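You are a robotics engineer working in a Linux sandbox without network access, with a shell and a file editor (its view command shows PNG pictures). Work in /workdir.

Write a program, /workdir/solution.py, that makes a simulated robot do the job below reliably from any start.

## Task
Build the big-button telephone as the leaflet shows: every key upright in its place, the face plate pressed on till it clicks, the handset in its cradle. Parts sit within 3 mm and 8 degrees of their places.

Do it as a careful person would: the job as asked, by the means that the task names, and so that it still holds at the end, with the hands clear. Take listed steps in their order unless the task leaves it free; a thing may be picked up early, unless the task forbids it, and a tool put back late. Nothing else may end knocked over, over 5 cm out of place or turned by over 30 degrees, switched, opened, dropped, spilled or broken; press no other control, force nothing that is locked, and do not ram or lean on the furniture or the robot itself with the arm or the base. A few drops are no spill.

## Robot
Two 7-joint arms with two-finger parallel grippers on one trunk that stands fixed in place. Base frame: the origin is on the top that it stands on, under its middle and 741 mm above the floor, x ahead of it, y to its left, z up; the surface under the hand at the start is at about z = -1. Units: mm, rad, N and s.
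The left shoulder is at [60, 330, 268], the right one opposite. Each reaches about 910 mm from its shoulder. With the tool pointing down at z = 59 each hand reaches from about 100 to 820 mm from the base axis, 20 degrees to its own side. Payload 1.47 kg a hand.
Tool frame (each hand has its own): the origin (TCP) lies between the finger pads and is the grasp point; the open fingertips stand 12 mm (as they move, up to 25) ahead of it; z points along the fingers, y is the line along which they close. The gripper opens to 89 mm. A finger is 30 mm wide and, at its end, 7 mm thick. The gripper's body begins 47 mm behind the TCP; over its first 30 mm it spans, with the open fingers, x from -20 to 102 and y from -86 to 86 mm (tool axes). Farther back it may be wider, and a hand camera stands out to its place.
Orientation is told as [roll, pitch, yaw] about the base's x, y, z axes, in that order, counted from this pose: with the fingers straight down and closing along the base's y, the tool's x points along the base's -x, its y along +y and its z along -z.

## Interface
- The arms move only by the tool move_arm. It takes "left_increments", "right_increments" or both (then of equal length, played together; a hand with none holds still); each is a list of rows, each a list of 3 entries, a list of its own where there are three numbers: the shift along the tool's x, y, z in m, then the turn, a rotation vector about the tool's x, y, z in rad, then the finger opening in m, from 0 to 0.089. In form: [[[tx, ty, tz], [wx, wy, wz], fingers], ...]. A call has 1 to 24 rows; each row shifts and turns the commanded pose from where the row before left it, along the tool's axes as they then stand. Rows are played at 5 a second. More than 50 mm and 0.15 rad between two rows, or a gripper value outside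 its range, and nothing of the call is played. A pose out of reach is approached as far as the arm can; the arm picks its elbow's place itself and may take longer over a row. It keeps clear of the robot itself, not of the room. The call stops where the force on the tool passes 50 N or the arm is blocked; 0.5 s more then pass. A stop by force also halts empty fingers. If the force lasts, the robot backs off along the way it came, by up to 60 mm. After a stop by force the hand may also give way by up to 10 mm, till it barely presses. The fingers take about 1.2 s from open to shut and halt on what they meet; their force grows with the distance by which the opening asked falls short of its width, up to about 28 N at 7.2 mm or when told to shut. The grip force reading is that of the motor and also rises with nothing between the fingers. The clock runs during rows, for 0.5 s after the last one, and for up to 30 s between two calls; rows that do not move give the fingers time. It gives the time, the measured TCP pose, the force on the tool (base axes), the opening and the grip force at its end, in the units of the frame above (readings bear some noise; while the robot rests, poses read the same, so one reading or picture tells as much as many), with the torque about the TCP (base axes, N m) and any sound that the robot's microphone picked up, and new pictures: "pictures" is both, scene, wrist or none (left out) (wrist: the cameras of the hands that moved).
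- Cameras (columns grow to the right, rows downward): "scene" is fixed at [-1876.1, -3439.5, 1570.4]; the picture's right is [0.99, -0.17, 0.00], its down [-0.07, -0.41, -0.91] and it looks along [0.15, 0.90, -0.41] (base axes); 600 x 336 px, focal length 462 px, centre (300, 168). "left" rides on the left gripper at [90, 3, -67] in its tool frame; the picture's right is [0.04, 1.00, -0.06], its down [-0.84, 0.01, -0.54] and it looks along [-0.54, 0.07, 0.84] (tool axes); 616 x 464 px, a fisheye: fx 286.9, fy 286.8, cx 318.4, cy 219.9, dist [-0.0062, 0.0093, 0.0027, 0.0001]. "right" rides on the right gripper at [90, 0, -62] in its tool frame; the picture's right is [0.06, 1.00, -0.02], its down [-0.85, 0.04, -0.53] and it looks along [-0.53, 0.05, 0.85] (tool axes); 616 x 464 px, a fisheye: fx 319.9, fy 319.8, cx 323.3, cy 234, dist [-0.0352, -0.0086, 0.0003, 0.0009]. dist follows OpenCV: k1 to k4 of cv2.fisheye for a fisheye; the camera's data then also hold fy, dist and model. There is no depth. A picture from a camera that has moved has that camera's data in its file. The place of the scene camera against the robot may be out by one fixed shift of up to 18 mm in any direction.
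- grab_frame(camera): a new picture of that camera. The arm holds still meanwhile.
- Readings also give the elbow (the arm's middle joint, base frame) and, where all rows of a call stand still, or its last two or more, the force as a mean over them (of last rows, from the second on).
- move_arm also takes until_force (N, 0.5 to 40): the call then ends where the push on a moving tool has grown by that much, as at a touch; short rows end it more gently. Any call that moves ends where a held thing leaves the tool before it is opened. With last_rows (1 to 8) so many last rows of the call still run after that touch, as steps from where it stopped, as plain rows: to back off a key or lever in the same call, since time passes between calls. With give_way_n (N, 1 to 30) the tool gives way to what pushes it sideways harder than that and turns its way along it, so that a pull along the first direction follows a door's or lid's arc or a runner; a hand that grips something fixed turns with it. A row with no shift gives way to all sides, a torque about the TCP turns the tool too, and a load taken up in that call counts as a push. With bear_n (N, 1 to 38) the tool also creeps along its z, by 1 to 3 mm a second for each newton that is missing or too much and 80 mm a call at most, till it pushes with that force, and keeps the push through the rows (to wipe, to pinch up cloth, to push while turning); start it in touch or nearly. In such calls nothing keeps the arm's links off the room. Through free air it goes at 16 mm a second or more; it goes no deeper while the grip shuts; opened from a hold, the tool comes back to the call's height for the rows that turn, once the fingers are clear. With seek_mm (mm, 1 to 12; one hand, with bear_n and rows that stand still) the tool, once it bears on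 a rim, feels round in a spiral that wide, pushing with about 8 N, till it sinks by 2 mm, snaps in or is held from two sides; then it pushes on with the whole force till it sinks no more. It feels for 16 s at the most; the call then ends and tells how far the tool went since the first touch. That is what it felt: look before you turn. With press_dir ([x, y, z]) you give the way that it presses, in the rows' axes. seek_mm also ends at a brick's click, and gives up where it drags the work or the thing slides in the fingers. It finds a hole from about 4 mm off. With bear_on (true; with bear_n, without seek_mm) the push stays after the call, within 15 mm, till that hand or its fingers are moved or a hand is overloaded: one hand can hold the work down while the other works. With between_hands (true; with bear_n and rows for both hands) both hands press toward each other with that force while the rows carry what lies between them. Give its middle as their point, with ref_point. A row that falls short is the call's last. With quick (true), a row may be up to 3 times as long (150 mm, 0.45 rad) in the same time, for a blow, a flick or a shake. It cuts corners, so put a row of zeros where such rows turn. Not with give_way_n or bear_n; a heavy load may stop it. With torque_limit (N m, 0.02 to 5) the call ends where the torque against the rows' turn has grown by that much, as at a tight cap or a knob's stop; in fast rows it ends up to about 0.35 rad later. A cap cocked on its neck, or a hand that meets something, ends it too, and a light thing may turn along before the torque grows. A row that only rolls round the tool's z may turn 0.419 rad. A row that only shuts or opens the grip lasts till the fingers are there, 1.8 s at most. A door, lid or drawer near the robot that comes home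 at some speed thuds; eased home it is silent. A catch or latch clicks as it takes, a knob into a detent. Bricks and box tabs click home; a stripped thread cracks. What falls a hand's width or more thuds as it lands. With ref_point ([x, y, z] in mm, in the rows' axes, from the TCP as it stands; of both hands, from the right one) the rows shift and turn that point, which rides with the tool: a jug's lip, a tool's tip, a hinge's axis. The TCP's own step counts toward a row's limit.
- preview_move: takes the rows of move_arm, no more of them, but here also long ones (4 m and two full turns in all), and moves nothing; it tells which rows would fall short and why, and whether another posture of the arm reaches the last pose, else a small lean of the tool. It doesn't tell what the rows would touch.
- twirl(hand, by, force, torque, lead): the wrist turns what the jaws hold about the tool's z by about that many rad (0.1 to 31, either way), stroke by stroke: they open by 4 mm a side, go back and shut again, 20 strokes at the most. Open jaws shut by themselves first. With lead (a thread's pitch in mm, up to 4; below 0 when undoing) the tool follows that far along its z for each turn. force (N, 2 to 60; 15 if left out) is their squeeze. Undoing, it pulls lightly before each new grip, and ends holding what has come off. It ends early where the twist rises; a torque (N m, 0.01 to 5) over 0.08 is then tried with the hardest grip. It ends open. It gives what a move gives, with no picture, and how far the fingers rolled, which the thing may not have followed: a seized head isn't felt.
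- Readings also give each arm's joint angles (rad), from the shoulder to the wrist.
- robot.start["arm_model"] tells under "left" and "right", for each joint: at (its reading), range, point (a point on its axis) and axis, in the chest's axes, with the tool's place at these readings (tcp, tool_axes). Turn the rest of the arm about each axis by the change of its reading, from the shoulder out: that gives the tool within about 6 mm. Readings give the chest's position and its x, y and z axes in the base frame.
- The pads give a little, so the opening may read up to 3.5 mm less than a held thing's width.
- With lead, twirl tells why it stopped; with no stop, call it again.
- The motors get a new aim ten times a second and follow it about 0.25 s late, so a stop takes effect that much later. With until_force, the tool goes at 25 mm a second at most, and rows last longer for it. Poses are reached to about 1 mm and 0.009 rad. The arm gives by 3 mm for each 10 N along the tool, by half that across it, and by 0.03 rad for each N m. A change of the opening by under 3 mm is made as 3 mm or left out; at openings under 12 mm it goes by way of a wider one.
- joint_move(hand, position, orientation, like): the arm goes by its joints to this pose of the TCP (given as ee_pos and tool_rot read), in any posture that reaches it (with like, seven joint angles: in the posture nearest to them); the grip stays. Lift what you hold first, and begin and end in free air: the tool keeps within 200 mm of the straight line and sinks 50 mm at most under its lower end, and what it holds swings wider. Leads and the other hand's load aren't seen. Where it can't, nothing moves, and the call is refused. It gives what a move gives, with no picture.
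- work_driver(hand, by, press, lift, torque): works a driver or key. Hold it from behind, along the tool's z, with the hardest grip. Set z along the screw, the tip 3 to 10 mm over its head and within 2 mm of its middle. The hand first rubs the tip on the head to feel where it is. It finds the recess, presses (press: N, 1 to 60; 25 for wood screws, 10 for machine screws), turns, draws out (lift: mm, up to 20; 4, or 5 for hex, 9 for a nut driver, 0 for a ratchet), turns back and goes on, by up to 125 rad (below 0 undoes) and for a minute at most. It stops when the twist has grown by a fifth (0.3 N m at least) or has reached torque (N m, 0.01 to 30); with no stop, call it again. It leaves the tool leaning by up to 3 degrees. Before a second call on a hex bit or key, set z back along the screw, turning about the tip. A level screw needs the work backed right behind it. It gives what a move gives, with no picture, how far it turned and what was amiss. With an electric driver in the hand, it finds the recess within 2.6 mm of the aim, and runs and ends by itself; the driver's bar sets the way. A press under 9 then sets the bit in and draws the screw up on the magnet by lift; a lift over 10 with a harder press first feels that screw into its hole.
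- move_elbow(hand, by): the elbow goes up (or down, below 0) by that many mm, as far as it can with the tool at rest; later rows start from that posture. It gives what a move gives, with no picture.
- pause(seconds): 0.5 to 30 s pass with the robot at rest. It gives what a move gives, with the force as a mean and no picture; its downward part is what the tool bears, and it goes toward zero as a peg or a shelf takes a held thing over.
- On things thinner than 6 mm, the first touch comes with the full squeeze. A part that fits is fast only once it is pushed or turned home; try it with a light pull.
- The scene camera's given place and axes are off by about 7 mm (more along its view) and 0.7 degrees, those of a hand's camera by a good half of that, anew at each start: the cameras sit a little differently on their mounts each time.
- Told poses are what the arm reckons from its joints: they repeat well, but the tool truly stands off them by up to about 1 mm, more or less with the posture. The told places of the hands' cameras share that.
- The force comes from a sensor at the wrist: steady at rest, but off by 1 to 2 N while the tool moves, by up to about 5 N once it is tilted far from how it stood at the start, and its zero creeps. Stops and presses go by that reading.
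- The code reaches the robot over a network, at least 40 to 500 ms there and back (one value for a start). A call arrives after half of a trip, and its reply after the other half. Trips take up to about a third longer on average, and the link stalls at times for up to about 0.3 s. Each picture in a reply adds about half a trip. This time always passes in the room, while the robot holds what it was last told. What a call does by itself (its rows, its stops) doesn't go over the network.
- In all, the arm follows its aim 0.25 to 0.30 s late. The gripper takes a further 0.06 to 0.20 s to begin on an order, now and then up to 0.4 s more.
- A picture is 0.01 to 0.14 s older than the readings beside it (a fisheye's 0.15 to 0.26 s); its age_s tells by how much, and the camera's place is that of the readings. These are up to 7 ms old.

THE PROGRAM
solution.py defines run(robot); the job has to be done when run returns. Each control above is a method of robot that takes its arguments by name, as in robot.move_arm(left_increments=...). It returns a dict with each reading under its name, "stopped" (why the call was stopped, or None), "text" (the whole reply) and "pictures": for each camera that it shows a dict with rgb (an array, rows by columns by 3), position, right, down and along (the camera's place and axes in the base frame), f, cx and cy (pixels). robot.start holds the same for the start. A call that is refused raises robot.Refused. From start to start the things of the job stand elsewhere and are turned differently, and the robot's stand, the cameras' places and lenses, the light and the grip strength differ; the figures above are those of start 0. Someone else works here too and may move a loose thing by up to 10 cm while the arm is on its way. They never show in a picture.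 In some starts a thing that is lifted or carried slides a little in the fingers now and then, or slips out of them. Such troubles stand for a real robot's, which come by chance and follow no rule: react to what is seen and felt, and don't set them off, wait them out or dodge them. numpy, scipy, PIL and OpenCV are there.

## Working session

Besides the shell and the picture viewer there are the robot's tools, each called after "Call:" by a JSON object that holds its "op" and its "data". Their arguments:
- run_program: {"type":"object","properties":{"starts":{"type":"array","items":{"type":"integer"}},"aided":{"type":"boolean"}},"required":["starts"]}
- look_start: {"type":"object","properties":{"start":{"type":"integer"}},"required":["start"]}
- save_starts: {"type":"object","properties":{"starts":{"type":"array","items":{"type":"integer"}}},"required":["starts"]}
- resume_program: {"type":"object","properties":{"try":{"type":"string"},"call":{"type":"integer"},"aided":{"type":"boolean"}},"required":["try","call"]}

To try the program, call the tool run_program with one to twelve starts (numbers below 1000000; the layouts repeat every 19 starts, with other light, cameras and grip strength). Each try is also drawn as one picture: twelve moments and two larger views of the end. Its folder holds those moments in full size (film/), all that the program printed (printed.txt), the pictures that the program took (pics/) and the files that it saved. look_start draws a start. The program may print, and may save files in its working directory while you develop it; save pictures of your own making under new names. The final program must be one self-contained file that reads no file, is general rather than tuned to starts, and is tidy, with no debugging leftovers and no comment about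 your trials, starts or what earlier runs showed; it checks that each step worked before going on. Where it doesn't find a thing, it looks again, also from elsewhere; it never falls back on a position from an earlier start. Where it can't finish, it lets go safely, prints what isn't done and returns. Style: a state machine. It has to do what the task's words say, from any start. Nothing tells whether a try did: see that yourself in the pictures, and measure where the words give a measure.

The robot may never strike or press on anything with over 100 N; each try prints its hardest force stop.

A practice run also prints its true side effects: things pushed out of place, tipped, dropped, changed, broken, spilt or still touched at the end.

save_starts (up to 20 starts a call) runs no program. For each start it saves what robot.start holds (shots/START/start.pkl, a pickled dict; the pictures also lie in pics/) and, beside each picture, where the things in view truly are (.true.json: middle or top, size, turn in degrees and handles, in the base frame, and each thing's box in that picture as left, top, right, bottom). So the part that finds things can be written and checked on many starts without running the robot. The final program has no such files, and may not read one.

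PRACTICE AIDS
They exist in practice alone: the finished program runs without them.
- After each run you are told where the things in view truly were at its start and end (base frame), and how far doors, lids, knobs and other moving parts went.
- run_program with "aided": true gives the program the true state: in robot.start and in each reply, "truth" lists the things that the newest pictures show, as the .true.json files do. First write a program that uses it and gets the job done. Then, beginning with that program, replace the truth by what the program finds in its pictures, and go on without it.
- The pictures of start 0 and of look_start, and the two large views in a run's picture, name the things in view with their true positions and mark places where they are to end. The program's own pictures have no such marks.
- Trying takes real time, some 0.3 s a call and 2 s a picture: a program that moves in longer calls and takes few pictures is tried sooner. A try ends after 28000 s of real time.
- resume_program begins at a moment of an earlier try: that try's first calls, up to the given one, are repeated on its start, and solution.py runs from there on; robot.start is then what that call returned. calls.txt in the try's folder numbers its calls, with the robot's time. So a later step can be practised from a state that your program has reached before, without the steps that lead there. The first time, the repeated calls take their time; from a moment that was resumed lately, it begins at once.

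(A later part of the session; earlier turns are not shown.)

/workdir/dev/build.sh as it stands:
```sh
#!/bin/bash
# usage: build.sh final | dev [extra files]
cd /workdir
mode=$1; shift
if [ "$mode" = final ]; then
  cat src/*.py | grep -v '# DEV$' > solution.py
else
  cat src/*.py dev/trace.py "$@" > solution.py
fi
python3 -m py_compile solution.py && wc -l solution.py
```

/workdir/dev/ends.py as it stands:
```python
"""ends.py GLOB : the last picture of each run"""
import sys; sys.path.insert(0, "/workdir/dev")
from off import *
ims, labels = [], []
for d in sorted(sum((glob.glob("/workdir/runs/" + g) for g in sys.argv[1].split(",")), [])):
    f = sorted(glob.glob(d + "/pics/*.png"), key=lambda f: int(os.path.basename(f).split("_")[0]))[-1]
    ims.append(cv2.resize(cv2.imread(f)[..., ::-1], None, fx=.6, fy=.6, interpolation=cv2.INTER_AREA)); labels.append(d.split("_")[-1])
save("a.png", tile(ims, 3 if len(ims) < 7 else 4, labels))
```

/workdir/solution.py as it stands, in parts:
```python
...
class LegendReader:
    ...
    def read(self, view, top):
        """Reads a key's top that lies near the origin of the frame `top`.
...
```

```bash
cd /workdir && sed -n 1080,1590p solution.py
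```

```text
        lightness = green + 2 * np.maximum(blue - red, 0) + 2 * np.maximum(green - np.maximum(red, blue), 0)
        unlettered = cv2.morphologyEx(lightness, cv2.MORPH_OPEN, disc(7))
        thick, ground = (cv2.morphologyEx(unlettered, cv2.MORPH_CLOSE, disc(width)) for width in (11, 41))
        share = thick / np.maximum(ground, np.median(thick) + 1)
        darkness = np.clip((0.5 - share) / 0.12, -1, 1) * view.sees(self.grid)
        dark, light = (np.min([block.entry(self.eye, self.grid, margin) for block in blocks], axis=0)
                       for blocks, margin in ((dark_blocks, 1.0), (light_blocks, 0.0)))
        darkness[(cv2.morphologyEx(np.uint8(dark < light), cv2.MORPH_CLOSE, disc(9)) > 0) & (darkness > 0)] = 0.0
        self.darkness, self.levels = cv2.GaussianBlur(np.float32(darkness), (0, 0), 1.0), np.log(lightness + 8)

    def at(self, field, points):
        corner, rays = self.grid[0, 0], points - self.eye
        cells = np.float32(self.eye + rays * (corner[2] - self.eye[2]) / rays[..., 2:] - corner)
        return cv2.remap(field, cells[..., 0], cells[..., 1], cv2.INTER_LINEAR, borderMode=cv2.BORDER_REPLICATE)

    def contrast(self, lighter, darker):
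        return np.tanh((self.at(self.levels, lighter) - self.at(self.levels, darker)) / 0.4)

    def patches(self):
        """The middles of the dark patches that have about a key's size, the likeliest first."""
        dark = np.maximum(self.darkness, 0)
        likeness = cv2.GaussianBlur(dark, (0, 0), 6.0) - cv2.GaussianBlur(dark, (0, 0), 20.0)
        likeness -= norm(self.grid - self.grid.mean((0, 1)), axis=-1) / 500
        return [self.grid[cell] for cell in peaks_of(likeness, 4, 25) if likeness[cell] > 0.1]


class TumbledKey:
    """Finds a key that lies any way up by views from several sides.

    FACES, RIMS and MARKS (the legend on top, the socket below) are points on it, in shares of half its size.
    """

    FACES = np.array([np.roll(point, axis) for axis in range(3)
                      for point in itertools.product((-1, 1), *[np.linspace(-0.75, 0.75, 4)] * 2)])
    RIMS = np.array([np.roll(point, axis) for axis in range(3)
                     for point in itertools.product(np.linspace(-0.9, 0.9, 4), (-1, 1), (-1, 1))])
    MARKS = np.array([(0.15 * x, (0.15 if z < 0 else 0.4) * y, z)
                      for z in (-1, 1) for x in (-1, -0.4, 0.4, 1) for y in (-1, 0, 1)])

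    def __init__(self, size, shades, solids):
        self.size, self.shades, self.spot = size, shades, shades[0].grid.mean((0, 1))
        depths = [solid.entry(self.spot + 1e4 * UP, shades[0].grid) for solid in solids]
        self.tops = np.float32(np.maximum(1e4 * (1 - np.min(depths, axis=0)), -30.0))

    def scores(self, places, axes):
        """For each pose of the middle: how dark the faces show, how sharp the outline, and how plain the marks."""
        def placed(points):
            return places[:, None] + points @ axes.transpose(0, 2, 1)

        half, along = self.size / 2, abs(self.RIMS) < 1
        surface, marks = placed(self.FACES * half), self.MARKS * half
        x, y, z = np.float32(surface - self.shades[0].grid[0, 0]).transpose(2, 0, 1)
        sunk = np.clip(cv2.remap(self.tops, x, y, cv2.INTER_LINEAR) - z - 1, 0, 4).mean(1)
        total = 0
        for shades in self.shades:
            sight = (shades.eye - self.spot) @ axes / norm(shades.eye - self.spot)
            darkness = shades.at(shades.darkness, surface)
            outward = np.cross(along, sight[:, None])
            lengths = norm(outward, axis=2) + 1e-9
            sides = np.sign(outward * self.RIMS).sum(2) / 2
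            outward *= (sides / lengths)[..., None]
            contrast = shades.contrast(*(placed(self.RIMS * (half - 2) + reach * outward) for reach in (3.2, 0.6)))
            marked = shades.contrast(placed(marks), placed(marks + np.sign(marks) * (7.5, 0, 0)))
            facing = np.clip(2 * sight[:, 2:] * self.MARKS[:, 2], 0, 1)
            total += np.array([np.minimum(darkness, 0.5 * darkness).mean(1),
                               (contrast * abs(sides) * lengths) @ (along @ self.size) / 400,
                               (marked * self.MARKS[:, 2] * facing).mean(1)])
        dark, sharp, plain = total / len(self.shades)
        return np.array([dark + 2.5 * np.clip(dark, 0, 0.1) - sunk, sharp, plain])

    def fit(self, count=1000):
        """The best of many trial poses, each bettered by ever smaller random steps. Gives it with its scores."""
        random = np.random.default_rng(0)
        places = self.spot + random.uniform(-1, 1, (count, 3)) * (15, 15, 22)
        axes, scores = turn(random.normal(0, 1.5, (count, 3))), np.full(count, -np.inf)
        for spread in np.geomspace(4.0, 0.2, 80):
            new_places = places + random.normal(0, spread, (count, 3))
            new_axes = turn(random.normal(0, spread / 10, (count, 3))) @ axes
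            new_axes[::5] = axes[::5] @ turn(np.pi / 2 * random.integers(1, 4) * np.eye(3)[random.integers(3)])
            new_scores = self.scores(new_places, new_axes).sum(0)
            better = new_scores > scores
            places[better], axes[better], scores[better] = new_places[better], new_axes[better], new_scores[better]
            kept = np.argsort(-scores)[np.arange(count) % (count - count // 16)]
            places, axes, scores = places[kept], axes[kept], scores[kept]
        return Pose(places[0], axes[0]) @ Pose(-self.size * UP / 2), self.scores(places[:1], axes[:1])[:, 0]


# --------------------------------------------------------------------------- the work place

class Leaflet:
    """The leaflet on its easel behind the housing, which the hands have to keep clear of."""

    SIZE, SLOPE = (412.0, 297.0), turn((np.radians(59), 0.0, 0.0))
    EDGES = rectangle_edges(np.zeros(3), SIZE, ANY_CHANGE)
    LINES = np.vstack([rectangle_edges(np.array([0.0, -14.5, 0.0]), size, ANY_CHANGE)
                       for size in ((133.0, 257.0), (398.0, 85.5))])

    @classmethod
    def find(cls, view, housing):
        """Gives the room that it takes up; all of the room behind the housing if it does not show."""
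        plane = housing.pose @ Pose((0.0, 290.0, 100.0), cls.SLOPE)
        (rough, scale), = find_outlines(view, np.vstack([cls.EDGES, cls.LINES]), plane, np.radians(np.arange(-6, 7)),
                                        3.0, 1, np.arange(0.9, 1.11, 0.025))
        rough = Pose(rough.p, plane.R)

        def arrange(unknowns):
            return rough.moved(unknowns[:3], unknowns[3] * UP), scale + unknowns[4], [view.camera]

        edges = cls.EDGES[view.sees(rough(scale * cls.EDGES[:, :3]))]
        unknowns, (share,) = fit_edges([view], [edges], arrange, (8, 8, 8, 0.1, 0.02), (12, 8, 5, 3, 2))
        pose, scale, _ = arrange(unknowns)
        eye, foot = view.camera.p, pose((0.0, -scale * cls.SIZE[1] / 2, 0.0))
        stretch = (housing.floor - 6 - eye[2]) / (foot[2] - eye[2])
        pose, (x, y) = Pose(eye + stretch * (pose.p - eye), pose.R), stretch * scale * np.array(cls.SIZE) / 2 + 3
        if share < 0.4:
            return Box((-900, -200, -200), (900, 160, 10), plane)
        return Box((-x, -y, -200), (x, y, 2), pose)


class Bench:
    """What is known of the housing, the parts and the things round them."""

    ROBOT_MAST = (Post((0, 0), 54, -30, 0), Post((0, 0), 49, 0, 56), Post((0, 0), 40, 56, 86),
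                  Post((-88, 0), 36, 86, 125), Box((-125, -27, 86), (74, 27, 108)),
                  Box((-150, -17, 108), (17, 17, 900)))

    def __init__(self, arms):
        self.fixtures, self.feet = list(self.ROBOT_MAST), []
        for arm in arms:
            foot = Pose(arm.shoulder).at_height(0.0)
            self.fixtures.append(Post(foot.p, 75, -30, 330))
            self.feet.append(Box((-86, -86, -20), (86, 86, 6), foot))
        self.housing = self.leaflet = self.reader = None
        self.parts, self.keys, self.overviews = [], [], []

    def lay_out(self):
        """Makes the parts, in the leaflet's order, at the housing's scale."""
        scale = self.housing.scale
        self.reader = LegendReader(scale)
        self.keys = [Key(number, scale) for number in range(12)]
        self.parts = [Board("circuit board", scale), Speaker("speaker", scale), Display("display", scale), *self.keys,
                      Plate("face plate", scale), Handset("handset", scale)]

    def find_housing_again(self, view):
        housing, before = self.housing, self.housing.pose
        for pose, _ in find_outlines(view, Housing.EDGES, before, np.arange(-0.8, 0.81, 0.05), 4.0, 3, [housing.scale]):
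            housing.pose = pose
            if housing.refit([view], (10, 10, 1e-5, 0.1, 1e-5), (10, 6, 4, 2), blocks=self.seated_blocks()) > 0.6:
                return
        housing.pose = before

    def seat(self, part):
        return self.housing.spot(part.SEAT)

    def wants_press(self, part):
        """Tells whether a part has begun to go into its seat, and pushing it there has not proved vain."""
        pose = self.seat(part).inverse() @ part.pose
        turned = min(abs(wrap(pose.yaw - yaw)) for yaw in part.TURNS)
        started = norm(pose.p[:2]) < 3 and pose.p[2] < part.ENTRY - 1.5 and turned < 0.3 and pose.tilt < 0.35
        return started and part.presses < 2

    def may_be_seated(self, view, part):
        """Tells whether a part that was lost seems to have dropped right into its seat."""
        elsewhere = part.pose and norm(part.pose.p - self.seat(part).p) > 6
        overhead = norm((view.camera.p - self.seat(part).p)[:2]) < 130
        return part.handled and part.presses < 2 and overhead and not elsewhere and self.shows_seated(view, part)

    def is_buried(self, view, part, pose):
        """Tells whether a pose would put the part behind the leaflet, into the housing's body or under the table."""
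        x, y, z = self.housing.pose.local(pose.p) / self.housing.scale
        if pose.tilt > MOST_TILT and clearance(pose(part.size * UP / 2), self.housing.solids()) < part.size[2] / 3:
            return True
        if abs(x) < Housing.SIZE[0] / 2 - 5 and abs(y) < Housing.SIZE[1] / 2 - 5:
            fits_in = part.size.max() < 50 or norm(pose.p - self.seat(part).p) < 12
            return not part.handled or z < (-14 if fits_in else -6)
        return z < -Housing.SIZE[2] - 20 or self.leaflet.hides(view.camera.p, pose.p)

    def shows_seated(self, view, part):
        """Tells whether a view shows the part within 3 mm and a few degrees of its place."""
        seat = self.seat(part)
        pose, share = part.fit(seat, [view], (0.7, 0.7, 0.7, 0.01, 0.01, 0.05), 3.0, blocks=self.seated_blocks())
        if part in self.keys and self.reader.confirm(view, part, pose) < 0.8:
            return False
        return share > part.SHOWING and norm(pose.p - seat.p) < 3.0 and abs(wrap(pose.yaw - seat.yaw)) < 0.1

    def seated_blocks(self):
        return [block for part in self.parts if part.seated for block in part.blocks(self.seat(part))]

    def stems(self):
        return [self.housing.block(key.SEAT + key.STEM) for key in self.keys if not key.seated]

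    def dark_and_pale(self, but):
        """The blocks of all that is known on the mat but one part: those that may show dark, and the pale ones."""
        dark = self.stems() + [self.housing.block(corners) for corners in Housing.BRACKETS]
        pale = [self.housing.block(Housing.BODY)]
        for part in self.parts:
            if part is not but and (part.seated or part.pose):
                body, *raised = part.blocks(self.seat(part) if part.seated else part.pose)
                (pale if part.PALE else dark).append(body)
                dark += raised
        return dark, pale

    def low_obstacles(self, but):
        return sum(self.dark_and_pale(but), [])

    def lies_awry(self, part):
        """Tells whether the part is a key that has come down tilted or on top of something."""
        return part in self.keys and part.handled and (part.pose.tilt > 0.3 or part.pose.p[2] > self.housing.floor + 7)

    def clutter(self, spot, radius):
        """0 if the mat round a spot showed bare in an overview, and up to 1 if something lay there."""
        grid = plane_grid(spot, radius, radius, 2.0)
        blues = [view.colours(grid)[..., 2] for view in self.overviews if view.sees(spot.p[None]).all()]
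        return min([1.0] + [30 * np.mean(blue < 0.65 * np.percentile(blue, 80)) for blue in blues])

    def dark_patch(self, view, key, spot):
        """The likeliest place round a spot for a key that shows no legend, or None."""
        dark, pale = self.dark_and_pale(key)
        shades = Shades(view, np.r_[spot[:2], self.housing.pose.p[2]], 130, dark + self.fixtures + self.feet, pale)
        return next((patch for patch in shades.patches() if not key.is_ruled_out(Pose(patch))), None)

    def find_tumbled(self, views, key, spot):
        """The pose of a key that lies any way up near a spot, by views from several sides; or None."""
        dark, pale = self.dark_and_pale(key)
        solids = dark + pale[1:] + self.housing.solids() + [self.housing.block(Housing.MAT)]
        pose, scores = TumbledKey(key.size, [Shades(view, spot, 70, dark, pale) for view in views], solids).fit()
        guesses = [pose, pose @ Pose(R=spin(np.pi)), key.pose]
        fits = [key.fit(guess, views, (3, 3, 3, 0.2, 0.2, 0.2), 4.0)[0] for guess in guesses if guess]
        legends = [sorted(self.reader.confirm(view, key, fit) for view in views)[-2:] for fit in fits]
        best = np.argmax(np.sum(legends, axis=1))
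        shape_fits = (scores > (0.1, 0.2, 0.03)).all() and scores.sum() > 0.93
        return fits[best] if shape_fits or min(legends[best]) > 0.75 else None

    def notice_overturned(self, views, part):
        """Notes where a part lies that has dropped on its side or its face, if two of the views agree on it."""
        axis = np.sign(part.ROLLS[0][0])
        for view, angle in itertools.product(views, (1.0, np.pi / 2, np.pi)):
            for level in self.levels(view, part):
                for pose, certainty in part.search(view, level, TILTS, Pose(R=turn(angle * axis))):
                    others = [other for other in views if other is not view and other.sees(pose.p[None]).all()]
                    if others and certainty > 0.8:
                        pair = [min(others, key=lambda other: norm(other.camera.p - pose.p)), view]
                        pose, share = part.fit(pose, pair, (5, 5, 10, 0.2, 0.2, 0.2), 8.0)
                        if (certainty + share) / 2 > max(part.certainty, 0.8) and self.could_lie(view, part, pose):
                            self.note(part, pose, (certainty + share) / 2)

    def levels(self, view, part):
        """The heights at which a part may lie in a view: on the mat and, if it has dropped, on the housing."""
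        on_housing = part.handled and norm((self.housing.pose.p - view.camera.p)[:2]) < 210
        return [self.housing.floor] + [self.housing.pose.p[2] + 3] * bool(on_housing)

    def could_lie(self, view, part, pose):
        return not self.is_buried(view, part, pose) and not part.is_ruled_out(pose)

    def notice(self, view, parts, floor, tilts=()):
        """Notes where these parts lie, at about the height `floor`. With one key, it notes all that show."""
        if any(part in self.keys for part in parts):
            found = [self.reader.identify(view, spot, self.keys) for spot in self.reader.prints(view, floor)]
            for certainty, key, pose in sorted(found, key=lambda entry: entry[0]):
                if key and not key.seated and certainty > max(key.least_certainty, key.certainty - 0.03):
                    if not self.is_buried(view, key, pose):
                        self.note(key, pose, certainty)
        for part in parts:
            if part not in self.keys:
                for pose, certainty in part.search(view, floor, tilts):
                    if certainty > part.least_certainty and self.could_lie(view, part, pose):
                        self.note(part, pose, certainty)
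                        break

    def note(self, part, pose, certainty):
        for other in self.parts:
            if other is not part and other.pose and norm((other.pose.p - pose.p)[:2]) < 10:
                other.forget()
        part.pose, part.certainty = pose, certainty


# --------------------------------------------------------------------------- planning

CRUISE_HEIGHT = 52.0
SIDESTEPS = [np.zeros(3)] + [length * spin(k * np.pi / 4)[0] for length in (20, 40, 60) for k in range(8)]
OPEN_MIDDLE = (290.0, 0.0)
HUBS = [(), (OPEN_MIDDLE,), ((330.0, 170.0),), ((330.0, -170.0),), ((200.0, 110.0),), ((200.0, -110.0),)]


def with_costs(choices, extra_cost):
    """Adds a cost to each of these sorted (cost, choice) pairs and sorts them anew, only as far as they are needed."""
    queue = []
    for order, (cost, choice) in enumerate(choices):
        while queue and queue[0][0] <= cost:
            yield heapq.heappop(queue)[::2]
        heapq.heappush(queue, (cost + extra_cost(choice), order, choice))
    yield from (entry[::2] for entry in sorted(queue) if np.isfinite(entry[0]))


class Grasp:
    """A way to hold a part: `held` is its pose in the tool's frame. A rough one is good only for setting it aside."""

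    def __init__(self, arm, part, held, width, rough):
        self.arm, self.part, self.held, self.width, self.rough = arm, part, held, width, rough
        self.opening, self.free_force = WIDE_OPEN, None

    def tool_for(self, pose):
        """Where the tool is when the part has this pose."""
        return pose @ self.held.inverse()

    @property
    def lean(self):
        """The tool's lean when the part is upright."""
        return np.arctan2(self.held.R[0, 2], -self.held.R[2, 2])

    @property
    def resting_tool(self):
        """The tool's axes, at yaw zero, that bring the part as nearly upright as the hand can."""
        middle = (min(LEANS) + max(LEANS)) / 2
        return Pose(R=tool_axes(0.0, np.clip(middle + wrap(self.lean - middle), min(LEANS), max(LEANS))))

    @property
    def length(self):
        """How far the part stretches along the pads."""
        return abs(self.held.R[0]) @ self.part.size

    @property
    def is_held_back(self):
        return self.arm.force[2] < self.free_force[2] - 1.6

    def likeness(self, other):
        """1 for the same grasp, less for another one with the same hand, and 0 with the other hand."""
        alike = norm(turn_vector(self.held.R @ other.held.R.T)) < 0.1
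        return (self.arm is other.arm) * (1.0 if alike else 0.3)

    def close_on(self, pose):
        """The fingers, closing on a part that lay at this pose, have centred it and turned it square to them."""
        change = self.arm.pose.inverse() @ pose @ self.held.inverse()
        pads = (tip_length(self.width) - 4) * UP
        pitch = turn(turn_vector(change.R) * (0, 1, 0))
        self.held = Pose(change(pads) * (1, 0, 1), pitch) @ Pose(-pads) @ self.held

    def slides(self):
        """Poses that the part may have taken between the fingers, the likeliest first."""
        pads = Pose((tip_length(self.width) - 4) * UP)
        shifts = [x for x in (0, 10, -10, 20, -20, 30, -30) if abs(x) < 5 + self.length / 3]
        for pitch, z, x in itertools.product((0.0, 0.17, -0.17, 0.35, -0.35), (0, 8), shifts):
            yield pads @ Pose((x, 0, z), turn((0.0, pitch, 0.0))) @ pads.inverse() @ self.held

    def points(self):
        load = [block.surface(18.0) for block in self.part.blocks(self.held)]
        return np.vstack([hand_points(round(self.width)), *load])


class Planner:
    """Chooses ways and grasps that the arms can follow and that keep clear of what is on the bench."""

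    def __init__(self, bench):
        self.bench = bench

    def aloft(self, pose, points, height=CRUISE_HEIGHT):
        """The pose, raised until the points pass over all that lies on the table."""
        floor = self.bench.housing.floor if self.bench.housing else 0.0
        return pose.raised(max(0.0, floor + height - pose(points)[:, 2].min()))

    def way_out(self, pose, points):
        """The nearest pose aloft, and well clear of the fixtures, to which the way is straight; or None."""
        aloft, points = self.aloft(pose, points), pose(points)
        near = [fixture for fixture in self.bench.fixtures if clearance(points, [fixture]) < 80]
        for sidestep in SIDESTEPS:
            shift = aloft.p + sidestep - pose.p
            if all(clearance(points + share * shift, near) > 3 + 7 * share for share in (1.0, 0.25, 0.5, 0.75)):
                return aloft.moved(sidestep)
        return None

    def is_free(self, arm, pose, points, margin=6.0):
        return arm.reach_margin(pose) > 0 and clearance(pose(points), self.bench.fixtures) > margin

    def sweep(self, arm, start, end, hubs):
        """Poses from start to end by way of the hubs, with the last joint turning evenly."""
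        corners = np.array([start.p, *[(x, y, (start.p[2] + end.p[2]) / 2) for x, y in hubs], end.p])
        lengths = np.r_[0, np.cumsum(norm(np.diff(corners, axis=0), axis=1) + 1e-6)]
        (lean, yaw), (last_lean, _) = lean_and_yaw(start.R @ FINGERS_DOWN), lean_and_yaw(end.R @ FINGERS_DOWN)
        twist = arm.twist_after(arm.twist_now(), end) - arm.twist_now()

        def pose_at(share):
            place = [np.interp(share * lengths[-1], lengths, values) for values in corners.T]
            leaning = turn(lean + share * (last_lean - lean))
            swing = wrap(arm.heading(Pose(place, leaning @ FINGERS_DOWN)) - arm.heading(start))
            return Pose(place, leaning @ tool_axes(yaw + swing + share * twist))

        shares = np.linspace(0, 1, 25)
        fine = [pose_at(share) for share in shares]
        rows = np.r_[0, np.cumsum([max(norm(b.p - a.p) / 40, norm(turn_vector(b.R @ a.R.T)) / 0.135, 1e-6)
                                   for a, b in zip(fine, fine[1:])])]
        return [pose_at(share) for share in np.interp(np.linspace(0, rows[-1], int(rows[-1]) + 2), rows, shares)]

    def route(self, arm, target, points):
        """The poses of a way to the target for a tool with these points, or None."""
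        start, end = (self.way_out(pose, points) or self.aloft(pose, points) for pose in (arm.aim, target))
        margin = min(6.0, *(clearance(pose(points), self.bench.fixtures) - 1 for pose in (start, end)))
        previews = 0
        for extra, hubs in itertools.product((0.0, 70.0, 220.0), HUBS):
            way = [self.aloft(pose.raised(-extra), points).raised(extra) for pose in self.sweep(arm, start, end, hubs)]
            if all(self.is_free(arm, pose, points, margin) for pose in way[1:]):
                poses = arm.line(*way, target, step=45.0)
                if arm.can_follow(poses):
                    return poses
                previews += 1
                if previews == 3:
                    break
        return None

    def placings(self, grasp, twist):
        """The part's poses in its seat that the arm can give it, the one with the least turning first."""
        arm, found = grasp.arm, []
        for yaw in grasp.part.TURNS:
            tool = grasp.tool_for(self.bench.seat(grasp.part) @ Pose(R=spin(yaw)))
            if abs(arm.twist(tool)) < EASY_TWIST and self.is_free(arm, tool, hand_points(round(grasp.width))):
                found.append((abs(arm.twist(tool) - twist), yaw))
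        return sorted(found)

    def grasps(self, part, arms, busy_arm):
        """The ways to take a part from where it lies, the best first."""
        pose = part.pose
        near = [block for block in self.bench.low_obstacles(part) if block.distance(pose.p) < 170]
        near.append(Box((-300, -300, -50), (300, 300, -1), Pose(pose.p).at_height(part.lowest(pose))))
        choices = sorted(((cost + 1.5 * (arm is not busy_arm), Grasp(arm, part, tool.inverse() @ pose, width, rough))
                          for tool, width, cost, rough in part.holds() for arm in arms), key=lambda choice: choice[0])
        choices = with_costs(choices, lambda grasp: self.effort(grasp, grasp.tool_for(pose)))
        return (grasp for _, grasp in with_costs(choices, lambda grasp: self.fit_in(grasp, grasp.tool_for(pose), near)))

    def effort(self, grasp, tool):
        """How awkward a grasp is for the arm, from the taking to the putting down."""
        arm = grasp.arm
        twist, margin = arm.twist(tool), arm.reach_margin(tool)
        if margin <= 0 or abs(twist) >= EASY_TWIST:
            return np.inf
        placings = [] if grasp.rough else self.placings(grasp, twist)
        turning = 0.4 * abs(twist - arm.twist_now()) + (0.4 * placings[0][0] if placings else 8)
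        strain = 1.6 * max(0, abs(twist) - 2.6) + max(0, 25 - margin) / 8
        regrasps = np.interp((grasp.resting_tool @ grasp.held).tilt, (0.3, 0.65, 1.45, 1.9), (0, 1, 1, 2))
        return turning + strain + 8 * regrasps + 4 * sum(map(grasp.likeness, grasp.part.failed_grasps))

    def fit_in(self, grasp, tool, obstacles):
        """Gives a grasp the opening that leaves the fingers the most room, and tells how awkward its place is."""
        above = tool.raised(grasp.part.grip_depth + 14)
        if not self.is_free(grasp.arm, tool, hand_points(round(grasp.width)), 4.0):
            return np.inf
        openings = [round(grasp.width + gap) for gap in (16, 11, 7)]
        shut, *rooms = (clearance(tool(hand_points(opening)), obstacles) for opening in [round(grasp.width)] + openings)
        room, grasp.opening = max((min(room, shut + 1.5, 0.2 * (opening - grasp.width)), opening)
                                  for room, opening in zip(rooms, openings))
        hand = hand_points(grasp.opening)
        points = np.vstack([tool(hand), above(hand)])
        if room < -3 or clearance(points, self.bench.fixtures) < 4 or not self.way_out(above, hand):
            return np.inf
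        far_out = max(0, abs(points[:, 1]).max() - 520, points[:, 0].max() - 700)
        return 2 * (3.3 - room) + 30 * (room < 0.5) + far_out / 10

    def stances(self, arm, eye, *attitudes):
        """The free ones of the tool poses that have the camera at `eye` and one of these (yaw, lean)."""
        poses = [Pose(eye, tool_axes(*attitude)) @ Pose(-arm.camera_in_tool.p) for attitude in attitudes]
        return (pose for pose in poses if self.is_free(arm, pose, hand_points(WIDE_OPEN), 12.0))

    def sights(self, arm, spot, eye):
        """Up to three free tool poses that have the camera at `eye` and the spot well in its view."""
        def shows(pose):
            right, down, along = (pose @ arm.camera_in_tool).local(spot)
            return abs(right) < 0.75 * along and -0.55 * along < down < 0.4 * along - 0.3 * abs(right)

        def grazes_a_finger(pose):
            return any(block.placed(pose).hides(eye, spot, 14.0) for block in finger_blocks(WIDE_OPEN))

        heading = np.arctan2(eye[1] - arm.shoulder[1], eye[0] - arm.shoulder[0])
        attitudes = [(heading + arm.outward * aside, lean)
                     for lean in (0.35, 0.55, 0.0, -0.3) for aside in (0.5, 1.1, 1.8, 2.8, -0.8, -1.5, -2.4)]
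        return sorted(filter(shows, self.stances(arm, eye, *attitudes)), key=grazes_a_finger)[:3]

    def viewpoints(self, grasp):
        """Poses like that of a grasp, from which the camera looks down on the part."""
        part, arm, points = grasp.part, grasp.arm, hand_points(grasp.opening)
        tool = grasp.tool_for(part.pose)
        lean, _ = lean_and_yaw(tool.R @ FINGERS_DOWN)
        shares = max(0.0, 0.85 - grasp.length / 180), 0.3, 0.0
        for (height, righting), share in itertools.product(((115, 0.0), (165, 0.0), (205, 0.6)), shares):
            pose = tool.moved(0.0, -righting * lean)
            offset = pose(arm.camera_in_tool.p) - part.pose.p
            rise = height + part.size[2] + part.size.max() / 4 - offset[2]
            pose = self.aloft(pose.moved(np.r_[-share * offset[:2], rise]), points)
            ray = (pose @ arm.camera_in_tool).local(part.pose.p)
            if ray[2] > 0.8 * norm(ray) and self.is_free(arm, pose, points):
                yield pose

    def resting_places(self, grasp):
        """Tool poses that put the held part down on free spots of the mat, the handiest first."""
        arm, part, housing, found = grasp.arm, grasp.part, self.bench.housing, []
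        obstacles, radius = self.bench.low_obstacles(part) + self.bench.fixtures, norm(part.size[:2]) / 2
        corners = part.blocks(grasp.resting_tool @ grasp.held)[0].corners
        resting = grasp.resting_tool.moved(-np.r_[corners.mean(0)[:2], grasp.resting_tool(grasp.points())[:, 2].min()])
        for x, y in itertools.product(np.arange(-330.0, 400.0, 25.0), np.arange(-105.0, 170.0, 25.0)):
            spot = housing.spot((x, y, -Housing.SIZE[2]))
            on_mat = -housing.block(Housing.OVER_THE_MAT).distance(spot.p)
            room = min(clearance(spot.p + 6 * UP, obstacles), on_mat + 0.2 * radius) - radius
            if room < -0.4 * radius or norm((spot.p - arm.shoulder)[:2]) < 270:
                continue
            cost = 5 * self.bench.clutter(spot, radius + 10) + norm(spot.p - arm.aim.p) / 100 - min(room, 30) / 6
            for yaw in np.arange(8) * np.pi / 4:
                tool = spot @ Pose(R=spin(yaw)) @ resting
                if arm.reach_margin(tool) > 15 and abs(arm.twist(tool)) < 2.6:
                    found.append((cost + abs(arm.twist(tool) - arm.twist_now()), tool))
        for _, tool in sorted(found, key=lambda entry: entry[0]):
            if clearance(tool(grasp.points()), obstacles) > 8:
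                yield tool
```

```bash
cd /workdir && python3 - <<'E'
import re,glob
for f in sorted(glob.glob('src/*.py')):
    s=open(f).read()
    t=s.rstrip('\n')+'\n'
    if t!=s: print('trim',f); open(f,'w').write(t)
E
dev/build.sh final; python3 - <<'E'
import re
s=open('/workdir/solution.py').read()
print([s[:m.start()].count('\n') for m in re.finditer(r'\n{4,}',s)])
print([s[:m.start()].count('\n') for m in re.finditer(r'[^\n]\n\n?# -----------',s)])
print([n%19 for n in (7000,7021,7041,7061,7081,7101,7121,7141,7161,7181,7188)])
E
cp solution.py dev/final_a.py
```

```text
trim src/10_geometry.py
trim src/20_arm.py
trim src/30_vision.py
trim src/40_housing.py
2096 solution.py
[]
[149, 355, 568]
[8, 10, 11, 12, 13, 14, 15, 16, 17, 18, 6]
```

```bash
cd /workdir && python3 - <<'E'
import re,glob
for f in sorted(glob.glob('src/*.py'))[1:]:
    s=open(f).read()
    t='\n\n'+s.strip('\n')+'\n'
    if t!=s: print('fix',f); open(f,'w').write(t)
E
dev/build.sh final; python3 - <<'E'
import re
s=open('/workdir/solution.py').read()
print([s[:m.start()].count('\n') for m in re.finditer(r'\n{4,}',s)])
print([s[:m.start()].count('\n') for m in re.finditer(r'[^\n]\n\n?# -----------',s)])
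E
cp solution.py dev/final_a.py
```

```text
fix src/20_arm.py
fix src/30_vision.py
fix src/40_housing.py
2099 solution.py
[]
[]
```

Call:
{"op": "run_program", "data": {"starts": [7000,7021,7041,7061,7081,7101,7121,7141]}}

```text
start 7000: the program ran to its end; ended at 857 s after 546 calls; force stops 0; side effects: none; picture: runs/042_start7000/film.png
truly, at the start (base frame, mm): telephone circuit board middle [445.0, -142.0, 17.0], turned 110.0 degrees; display module middle [387.0, -373.0, 15.0], turned -4.0 degrees; speaker capsule middle [505.0, 292.0, 11.0], turned 37.0 degrees; one keycap middle [260.0, -343.0, 13.0], turned 109.0 degrees; two keycap middle [474.0, 49.0, 13.0], turned 23.0 degrees; three keycap middle [195.0, -178.0, 13.0], turned -33.0 degrees; four keycap middle [343.0, -83.0, 13.0], turned -151.0 degrees; five keycap middle [312.0, -307.0, 13.0], turned 166.0 degrees; six keycap middle [97.0, -166.0, 5.0], turned -131.0 degrees; seven keycap middle [420.0, -329.0, 13.0], turned 65.0 degrees; eight keycap middle [458.0, -35.0, 13.0], turned 71.0 degrees; nine keycap middle [82.0, -44.0, 5.0], turned 111.0 degrees; star keycap middle [217.0, -282.0, 13.0], turned -31.0 degrees; zero keycap middle [475.0, 110.0, 13.0], turned -8.0 degrees; hash keycap middle [163.0, -220.0, 5.0], turned 111.0 degrees; cordless handset middle [386.0, 417.0, 26.0], turned -104.0 degrees
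truly, at the end (base frame, mm): display module middle [390.0, 35.0, 26.0], turned 85.0 degrees; speaker capsule middle [345.0, 139.0, 32.0], turned -5.0 degrees; one keycap middle [343.0, 71.0, 34.0], turned -96.0 degrees; two keycap middle [340.0, 40.0, 34.0], turned -95.0 degrees; three keycap middle [338.0, 9.0, 34.0], turned -95.0 degrees; four keycap middle [319.0, 73.0, 34.0], turned -95.0 degrees; five keycap middle [316.0, 42.0, 34.0], turned -95.0 degrees; six keycap middle [314.0, 12.0, 34.0], turned -95.0 degrees; seven keycap middle [295.0, 76.0, 34.0], turned -95.0 degrees; eight keycap middle [292.0, 45.0, 34.0], turned -96.0 degrees; nine keycap middle [289.0, 14.0, 34.0], turned -95.0 degrees; star keycap middle [271.0, 78.0, 34.0], turned -96.0 degrees; zero keycap middle [268.0, 47.0, 34.0], turned -96.0 degrees; hash keycap middle [265.0, 16.0, 34.0], turned -96.0 degrees; cordless handset middle [346.0, 139.0, 39.0], turned -95.0 degrees; face plate middle [337.0, 41.0, 35.0], turned -96.0 degrees

start 7021: the program ran to its end; ended at 924 s after 564 calls; force stops 0; side effects: none; picture: runs/042_start7021/film.png
truly, at the start (base frame, mm): telephone circuit board middle [487.0, -116.0, 13.0], turned 96.0 degrees; display module middle [353.0, -270.0, 10.0], turned -47.0 degrees; speaker capsule middle [502.0, 353.0, 7.0], turned -45.0 degrees; one keycap middle [336.0, -335.0, 9.0], turned -144.0 degrees; two keycap middle [506.0, 32.0, 9.0], turned 71.0 degrees; three keycap middle [376.0, -131.0, 9.0], turned 5.0 degrees; four keycap middle [266.0, -119.0, 9.0], turned -176.0 degrees; five keycap middle [552.0, -250.0, 1.0], turned -175.0 degrees; six keycap middle [269.0, -159.0, 9.0], turned -103.0 degrees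; seven keycap middle [292.0, -335.0, 9.0], turned 151.0 degrees; eight keycap middle [478.0, 91.0, 9.0], turned 16.0 degrees; nine keycap middle [292.0, -79.0, 9.0], turned 146.0 degrees; star keycap middle [362.0, -66.0, 9.0], turned 95.0 degrees; zero keycap middle [198.0, -125.0, 6.0], turned -147.0 degrees; hash keycap middle [241.0, -289.0, 9.0], turned -42.0 degrees; cordless handset middle [414.0, 438.0, 22.0], turned -92.0 degrees
truly, at the end (base frame, mm): telephone circuit board middle [395.0, 78.0, 16.0], turned -90.0 degrees; display module middle [395.0, 79.0, 22.0], turned -90.0 degrees; speaker capsule middle [339.0, 179.0, 28.0], turned -74.0 degrees; one keycap middle [344.0, 110.0, 31.0], turned -90.0 degrees; two keycap middle [344.0, 78.0, 31.0], turned -89.0 degrees; three keycap middle [345.0, 46.0, 31.0], turned -89.0 degrees; four keycap middle [319.0, 109.0, 31.0], turned -90.0 degrees; five keycap middle [320.0, 78.0, 31.0], turned -90.0 degrees; six keycap middle [320.0, 46.0, 31.0], turned -90.0 degrees; seven keycap middle [294.0, 109.0, 31.0], turned -89.0 degrees; eight keycap middle [295.0, 77.0, 31.0], turned -89.0 degrees; nine keycap middle [295.0, 46.0, 31.0], turned -90.0 degrees; star keycap middle [269.0, 109.0, 31.0], turned -89.0 degrees; zero keycap middle [270.0, 76.0, 31.0], turned -89.0 degrees; hash keycap middle [270.0, 45.0, 31.0], turned -89.0 degrees; cordless handset middle [340.0, 179.0, 35.0], turned -89.0 degrees

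start 7041: the program ran to its end; ended at 863 s after 564 calls; force stops 0; side effects: none; picture: runs/042_start7041/film.png
truly, at the start (base frame, mm): telephone circuit board middle [437.0, -189.0, 11.0], turned -98.0 degrees; display module middle [356.0, -283.0, 8.0], turned 164.0 degrees; speaker capsule middle [481.0, 294.0, 5.0], turned -105.0 degrees; one keycap middle [268.0, -378.0, 7.0], turned 56.0 degrees; two keycap middle [195.0, -192.0, 7.0], turned 66.0 degrees; three keycap middle [273.0, -105.0, 7.0], turned 53.0 degrees; four keycap middle [478.0, 16.0, 7.0], turned -140.0 degrees; five keycap middle [505.0, -262.0, 4.0], turned -141.0 degrees; six keycap middle [284.0, -153.0, 7.0], turned 129.0 degrees; seven keycap middle [397.0, -390.0, 7.0], turned 113.0 degrees; eight keycap middle [258.0, -245.0, 7.0], turned -60.0 degrees; nine keycap middle [329.0, -182.0, 7.0], turned 151.0 degrees; star keycap middle [476.0, -45.0, 7.0], turned -73.0 degrees; zero keycap middle [192.0, -393.0, 7.0], turned 120.0 degrees; hash keycap middle [184.0, -318.0, 7.0], turned -135.0 degrees; cordless handset middle [317.0, 374.0, 20.0], turned -77.0 degrees
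truly, at the end (base frame, mm): display module middle [364.0, 12.0, 20.0], turned -91.0 degrees; speaker capsule middle [311.0, 113.0, 26.0], turned -142.0 degrees; one keycap middle [315.0, 44.0, 28.0], turned -90.0 degrees; two keycap middle [314.0, 12.0, 28.0], turned -91.0 degrees; three keycap middle [314.0, -19.0, 28.0], turned -91.0 degrees; four keycap middle [290.0, 44.0, 28.0], turned -91.0 degrees; five keycap middle [290.0, 13.0, 28.0], turned -90.0 degrees; six keycap middle [289.0, -18.0, 28.0], turned -91.0 degrees; seven keycap middle [265.0, 45.0, 28.0], turned -91.0 degrees; eight keycap middle [265.0, 13.0, 28.0], turned -91.0 degrees; nine keycap middle [265.0, -19.0, 28.0], turned -91.0 degrees; star keycap middle [240.0, 44.0, 28.0], turned -91.0 degrees; zero keycap middle [240.0, 13.0, 28.0], turned -91.0 degrees; hash keycap middle [240.0, -19.0, 28.0], turned -91.0 degrees; cordless handset middle [311.0, 113.0, 33.0], turned -90.0 degrees; face plate middle [310.0, 13.0, 29.0], turned -91.0 degrees

start 7061: the program ran to its end; ended at 880 s after 549 calls; force stops 0; side effects: none; picture: runs/042_start7061/film.png
truly, at the start (base frame, mm): telephone circuit board middle [433.0, -87.0, 15.0], turned 100.0 degrees; display module middle [422.0, -206.0, 12.0], turned -87.0 degrees; speaker capsule middle [477.0, 353.0, 9.0], turned 142.0 degrees; one keycap middle [514.0, -255.0, 7.0], turned -98.0 degrees; two keycap middle [364.0, -239.0, 11.0], turned 17.0 degrees; three keycap middle [445.0, 147.0, 11.0], turned -114.0 degrees; four keycap middle [169.0, -290.0, 3.0], turned -90.0 degrees; five keycap middle [327.0, -113.0, 11.0], turned -105.0 degrees; six keycap middle [475.0, 14.0, 11.0], turned 43.0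 degrees; seven keycap middle [210.0, -183.0, 11.0], turned 134.0 degrees; eight keycap middle [305.0, -49.0, 11.0], turned -122.0 degrees; nine keycap middle [174.0, -79.0, 8.0], turned 3.0 degrees; star keycap middle [259.0, -76.0, 11.0], turned -3.0 degrees; zero keycap middle [272.0, -238.0, 11.0], turned -135.0 degrees; hash keycap middle [129.0, -236.0, 3.0], turned 157.0 degrees; cordless handset middle [274.0, 516.0, 21.0], turned -129.0 degrees
truly, at the end (base frame, mm): display module middle [358.0, 98.0, 24.0], turned -88.0 degrees; speaker capsule middle [300.0, 194.0, 30.0], turned 107.0 degrees; one keycap middle [306.0, 127.0, 32.0], turned -88.0 degrees; two keycap middle [307.0, 96.0, 32.0], turned -88.0 degrees; three keycap middle [309.0, 65.0, 32.0], turned -88.0 degrees; four keycap middle [282.0, 125.0, 32.0], turned -88.0 degrees; five keycap middle [283.0, 95.0, 32.0], turned -88.0 degrees; six keycap middle [284.0, 64.0, 32.0], turned -88.0 degrees; seven keycap middle [258.0, 124.0, 32.0], turned -88.0 degrees; eight keycap middle [259.0, 94.0, 32.0], turned -88.0 degrees; nine keycap middle [260.0, 63.0, 32.0], turned -88.0 degrees; star keycap middle [233.0, 123.0, 32.0], turned -88.0 degrees; zero keycap middle [235.0, 93.0, 32.0], turned -88.0 degrees; hash keycap middle [236.0, 62.0, 32.0], turned -88.0 degrees; cordless handset middle [299.0, 194.0, 37.0], turned 92.0 degrees; face plate middle [303.0, 96.0, 33.0], turned -88.0 degrees
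key 1, pick: it has moved

start 7081: the program ran to its end; ended at 1051 s after 553 calls; force stops 0; side effects: none; picture: runs/042_start7081/film.png
truly, at the start (base frame, mm): telephone circuit board middle [496.0, -189.0, 14.0], turned 88.0 degrees; display module middle [470.0, -320.0, 11.0], turned 108.0 degrees; speaker capsule middle [213.0, -321.0, 7.0], turned -26.0 degrees; one keycap middle [271.0, -307.0, 9.0], turned -14.0 degrees; two keycap middle [414.0, -153.0, 9.0], turned 33.0 degrees; three keycap middle [488.0, -57.0, 9.0], turned 77.0 degrees; four keycap middle [210.0, -382.0, 9.0], turned -149.0 degrees; five keycap middle [240.0, -143.0, 9.0], turned -36.0 degrees; six keycap middle [544.0, 278.0, 9.0], turned -180.0 degrees; seven keycap middle [453.0, -93.0, 9.0], turned -51.0 degrees; eight keycap middle [298.0, -386.0, 9.0], turned -143.0 degrees; nine keycap middle [425.0, -210.0, 9.0], turned 35.0 degrees; star keycap middle [437.0, -362.0, 9.0], turned 85.0 degrees; zero keycap middle [382.0, -181.0, 9.0], turned -130.0 degrees; hash keycap middle [286.0, -172.0, 9.0], turned -79.0 degrees; cordless handset middle [356.0, 381.0, 22.0], turned -88.0 degrees
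truly, at the end (base frame, mm): display module middle [407.0, 9.0, 23.0], turned 87.0 degrees; speaker capsule middle [355.0, 115.0, 29.0], turned 12.0 degrees; one keycap middle [356.0, 43.0, 31.0], turned -93.0 degrees; two keycap middle [354.0, 11.0, 32.0], turned -93.0 degrees; three keycap middle [353.0, -22.0, 31.0], turned -92.0 degrees; four keycap middle [330.0, 44.0, 31.0], turned -93.0 degrees; five keycap middle [329.0, 12.0, 32.0], turned -93.0 degrees; six keycap middle [327.0, -21.0, 31.0], turned -93.0 degrees; seven keycap middle [304.0, 46.0, 31.0], turned -93.0 degrees; eight keycap middle [303.0, 14.0, 31.0], turned -93.0 degrees; nine keycap middle [301.0, -19.0, 31.0], turned -93.0 degrees; star keycap middle [279.0, 47.0, 31.0], turned -93.0 degrees; zero keycap middle [277.0, 15.0, 31.0], turned -93.0 degrees; hash keycap middle [276.0, -18.0, 31.0], turned -93.0 degrees; cordless handset middle [355.0, 115.0, 36.0], turned -93.0 degrees; face plate middle [350.0, 11.0, 32.0], turned -92.0 degrees

start 7101: the program ran to its end; ended at 968 s after 551 calls; force stops 0; side effects: none; picture: runs/042_start7101/film.png
truly, at the start (base frame, mm): telephone circuit board middle [487.0, -168.0, 15.0], turned 34.0 degrees; display module middle [420.0, -377.0, 14.0], turned 0.0 degrees; speaker capsule middle [521.0, 324.0, 11.0], turned 82.0 degrees; one keycap middle [522.0, -373.0, 12.0], turned -87.0 degrees; two keycap middle [380.0, -67.0, 12.0], turned -29.0 degrees; three keycap middle [293.0, -229.0, 12.0], turned 78.0 degrees; four keycap middle [479.0, -14.0, 12.0], turned -148.0 degrees; five keycap middle [213.0, -18.0, 12.0], turned -38.0 degrees; six keycap middle [366.0, -155.0, 12.0], turned -4.0 degrees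; seven keycap middle [261.0, -358.0, 12.0], turned 40.0 degrees; eight keycap middle [357.0, -369.0, 12.0], turned 109.0 degrees; nine keycap middle [484.0, 48.0, 12.0], turned 172.0 degrees; star keycap middle [221.0, -373.0, 12.0], turned 42.0 degrees; zero keycap middle [142.0, -171.0, 4.0], turned 89.0 degrees; hash keycap middle [214.0, -246.0, 12.0], turned 81.0 degrees; cordless handset middle [384.0, 466.0, 23.0], turned 177.0 degrees
truly, at the end (base frame, mm): display module middle [396.0, 31.0, 26.0], turned 89.0 degrees; speaker capsule middle [344.0, 137.0, 32.0], turned 44.0 degrees; one keycap middle [346.0, 66.0, 35.0], turned -92.0 degrees; two keycap middle [344.0, 34.0, 35.0], turned -91.0 degrees; three keycap middle [344.0, 2.0, 35.0], turned -92.0 degrees; four keycap middle [320.0, 67.0, 35.0], turned -92.0 degrees; five keycap middle [319.0, 35.0, 35.0], turned -92.0 degrees; six keycap middle [319.0, 2.0, 35.0], turned -92.0 degrees; seven keycap middle [295.0, 68.0, 35.0], turned -91.0 degrees; eight keycap middle [294.0, 35.0, 35.0], turned -91.0 degrees; nine keycap middle [293.0, 3.0, 35.0], turned -92.0 degrees; star keycap middle [269.0, 68.0, 35.0], turned -92.0 degrees; zero keycap middle [268.0, 35.0, 35.0], turned -91.0 degrees; hash keycap middle [267.0, 3.0, 35.0], turned -91.0 degrees; cordless handset middle [343.0, 137.0, 40.0], turned 88.0 degrees; face plate middle [341.0, 34.0, 36.0], turned -91.0 degrees
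key 4, insert: it is caught in the housing

start 7121: the program ran to its end; ended at 900 s after 537 calls; force stops 0; side effects: none; picture: runs/042_start7121/film.png
truly, at the start (base frame, mm): telephone circuit board middle [467.0, -31.0, 10.0], turned 81.0 degrees; display module middle [384.0, -202.0, 7.0], turned -10.0 degrees; speaker capsule middle [458.0, 444.0, 4.0], turned 43.0 degrees; one keycap middle [271.0, -152.0, 5.0], turned -17.0 degrees; two keycap middle [349.0, -23.0, 5.0], turned -157.0 degrees; three keycap middle [449.0, 102.0, 5.0], turned 175.0 degrees; four keycap middle [170.0, -74.0, 1.0], turned -109.0 degrees; five keycap middle [240.0, -214.0, 5.0], turned 104.0 degrees; six keycap middle [400.0, -148.0, 5.0], turned -94.0 degrees; seven keycap middle [167.0, -217.0, -3.0], turned 69.0 degrees; eight keycap middle [411.0, -3.0, 5.0], turned 0.0 degrees; nine keycap middle [173.0, 79.0, 1.0], turned -107.0 degrees; star keycap middle [398.0, 38.0, 5.0], turned -49.0 degrees; hash keycap middle [322.0, -232.0, 5.0], turned -38.0 degrees; cordless handset middle [426.0, 529.0, 18.0], turned 105.0 degrees; face plate middle [204.0, 506.0, 9.0], turned -157.0 degrees
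truly, at the end (base frame, mm): telephone circuit board middle [375.0, 166.0, 13.0], turned -91.0 degrees; display module middle [375.0, 167.0, 18.0], turned 89.0 degrees; speaker capsule middle [322.0, 268.0, 25.0], turned 0.0 degrees; one keycap middle [326.0, 198.0, 27.0], turned -91.0 degrees; two keycap middle [325.0, 167.0, 27.0], turned -90.0 degrees; three keycap middle [325.0, 135.0, 27.0], turned -91.0 degrees; four keycap middle [301.0, 199.0, 27.0], turned -91.0 degrees; five keycap middle [300.0, 167.0, 27.0], turned -91.0 degrees; six keycap middle [300.0, 135.0, 27.0], turned -91.0 degrees; seven keycap middle [276.0, 199.0, 27.0], turned -91.0 degrees; eight keycap middle [275.0, 168.0, 27.0], turned -91.0 degrees; nine keycap middle [275.0, 137.0, 27.0], turned -91.0 degrees; star keycap middle [251.0, 200.0, 27.0], turned -91.0 degrees; zero keycap middle [251.0, 168.0, 27.0], turned -91.0 degrees; hash keycap middle [250.0, 136.0, 27.0], turned -91.0 degrees; cordless handset middle [322.0, 267.0, 32.0], turned 89.0 degrees

start 7141: the program ran to its end; ended at 1133 s after 595 calls; force stops 0; side effects: none; picture: runs/042_start7141/film.png
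truly, at the start (base frame, mm): telephone circuit board middle [456.0, -189.0, 18.0], turned 68.0 degrees; display module middle [494.0, -320.0, 15.0], turned 146.0 degrees; speaker capsule middle [511.0, 298.0, 11.0], turned 57.0 degrees; one keycap middle [448.0, 51.0, 13.0], turned 87.0 degrees; two keycap middle [473.0, 119.0, 13.0], turned -178.0 degrees; three keycap middle [348.0, -107.0, 13.0], turned 106.0 degrees; four keycap middle [203.0, -366.0, 13.0], turned 4.0 degrees; five keycap middle [378.0, -231.0, 13.0], turned 164.0 degrees; six keycap middle [246.0, -387.0, 13.0], turned 71.0 degrees; seven keycap middle [488.0, -55.0, 13.0], turned -17.0 degrees; eight keycap middle [438.0, -402.0, 13.0], turned -176.0 degrees; nine keycap middle [223.0, -243.0, 13.0], turned -98.0 degrees; star keycap middle [185.0, -206.0, 13.0], turned 7.0 degrees; zero keycap middle [222.0, -97.0, 13.0], turned -6.0 degrees; hash keycap middle [188.0, -316.0, 13.0], turned -161.0 degrees; cordless handset middle [367.0, 386.0, 26.0], turned 85.0 degrees
truly, at the end (base frame, mm): display module middle [367.0, 11.0, 26.0], turned -92.0 degrees; speaker capsule middle [314.0, 115.0, 33.0], turned 25.0 degrees; one keycap middle [316.0, 45.0, 35.0], turned -92.0 degrees; two keycap middle [315.0, 13.0, 35.0], turned -92.0 degrees; three keycap middle [314.0, -19.0, 35.0], turned -91.0 degrees; four keycap middle [291.0, 45.0, 35.0], turned -92.0 degrees; five keycap middle [290.0, 13.0, 35.0], turned -92.0 degrees; six keycap middle [289.0, -19.0, 35.0], turned -92.0 degrees; seven keycap middle [266.0, 46.0, 35.0], turned -92.0 degrees; eight keycap middle [265.0, 15.0, 35.0], turned -92.0 degrees; nine keycap middle [264.0, -18.0, 35.0], turned -92.0 degrees; star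 keycap middle [241.0, 47.0, 35.0], turned -92.0 degrees; zero keycap middle [240.0, 15.0, 35.0], turned -92.0 degrees; hash keycap middle [239.0, -17.0, 35.0], turned -92.0 degrees; cordless handset middle [314.0, 115.0, 40.0], turned 88.0 degrees; face plate middle [311.0, 13.0, 36.0], turned -92.0 degrees
key 7, align: stopped in row 9 (left hand): the held thing left the tool; the commanded pose is now the measured one
```

```bash
cd /workdir && export OMP_NUM_THREADS=1 OPENBLAS_NUM_THREADS=1; python3 dev/ends.py '042*'; for d in runs/042*; do echo $d; cat $d/printed.txt; grep -c -i -E "click|snap" $d/calls.txt; done; ls runs/042_start7101; head -5 runs/042_start7101/calls.txt
```

```text
runs/042_start7000
0
runs/042_start7021
0
runs/042_start7041
0
runs/042_start7061
key 1, pick: it has moved
0
runs/042_start7081
0
runs/042_start7101
key 4, insert: it is caught in the housing
0
runs/042_start7121
0
runs/042_start7141
key 7, align: stopped in row 9 (left hand): the held thing left the tool; the commanded pose is now the measured one
0
calls.txt
film
film.png
pics
printed.txt
solution.py
1 0.2 s preview_move
2 5.8 s move_arm
3 8.7 s joint_move
4 9.0 s preview_move
5 11.2 s move_arm
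```

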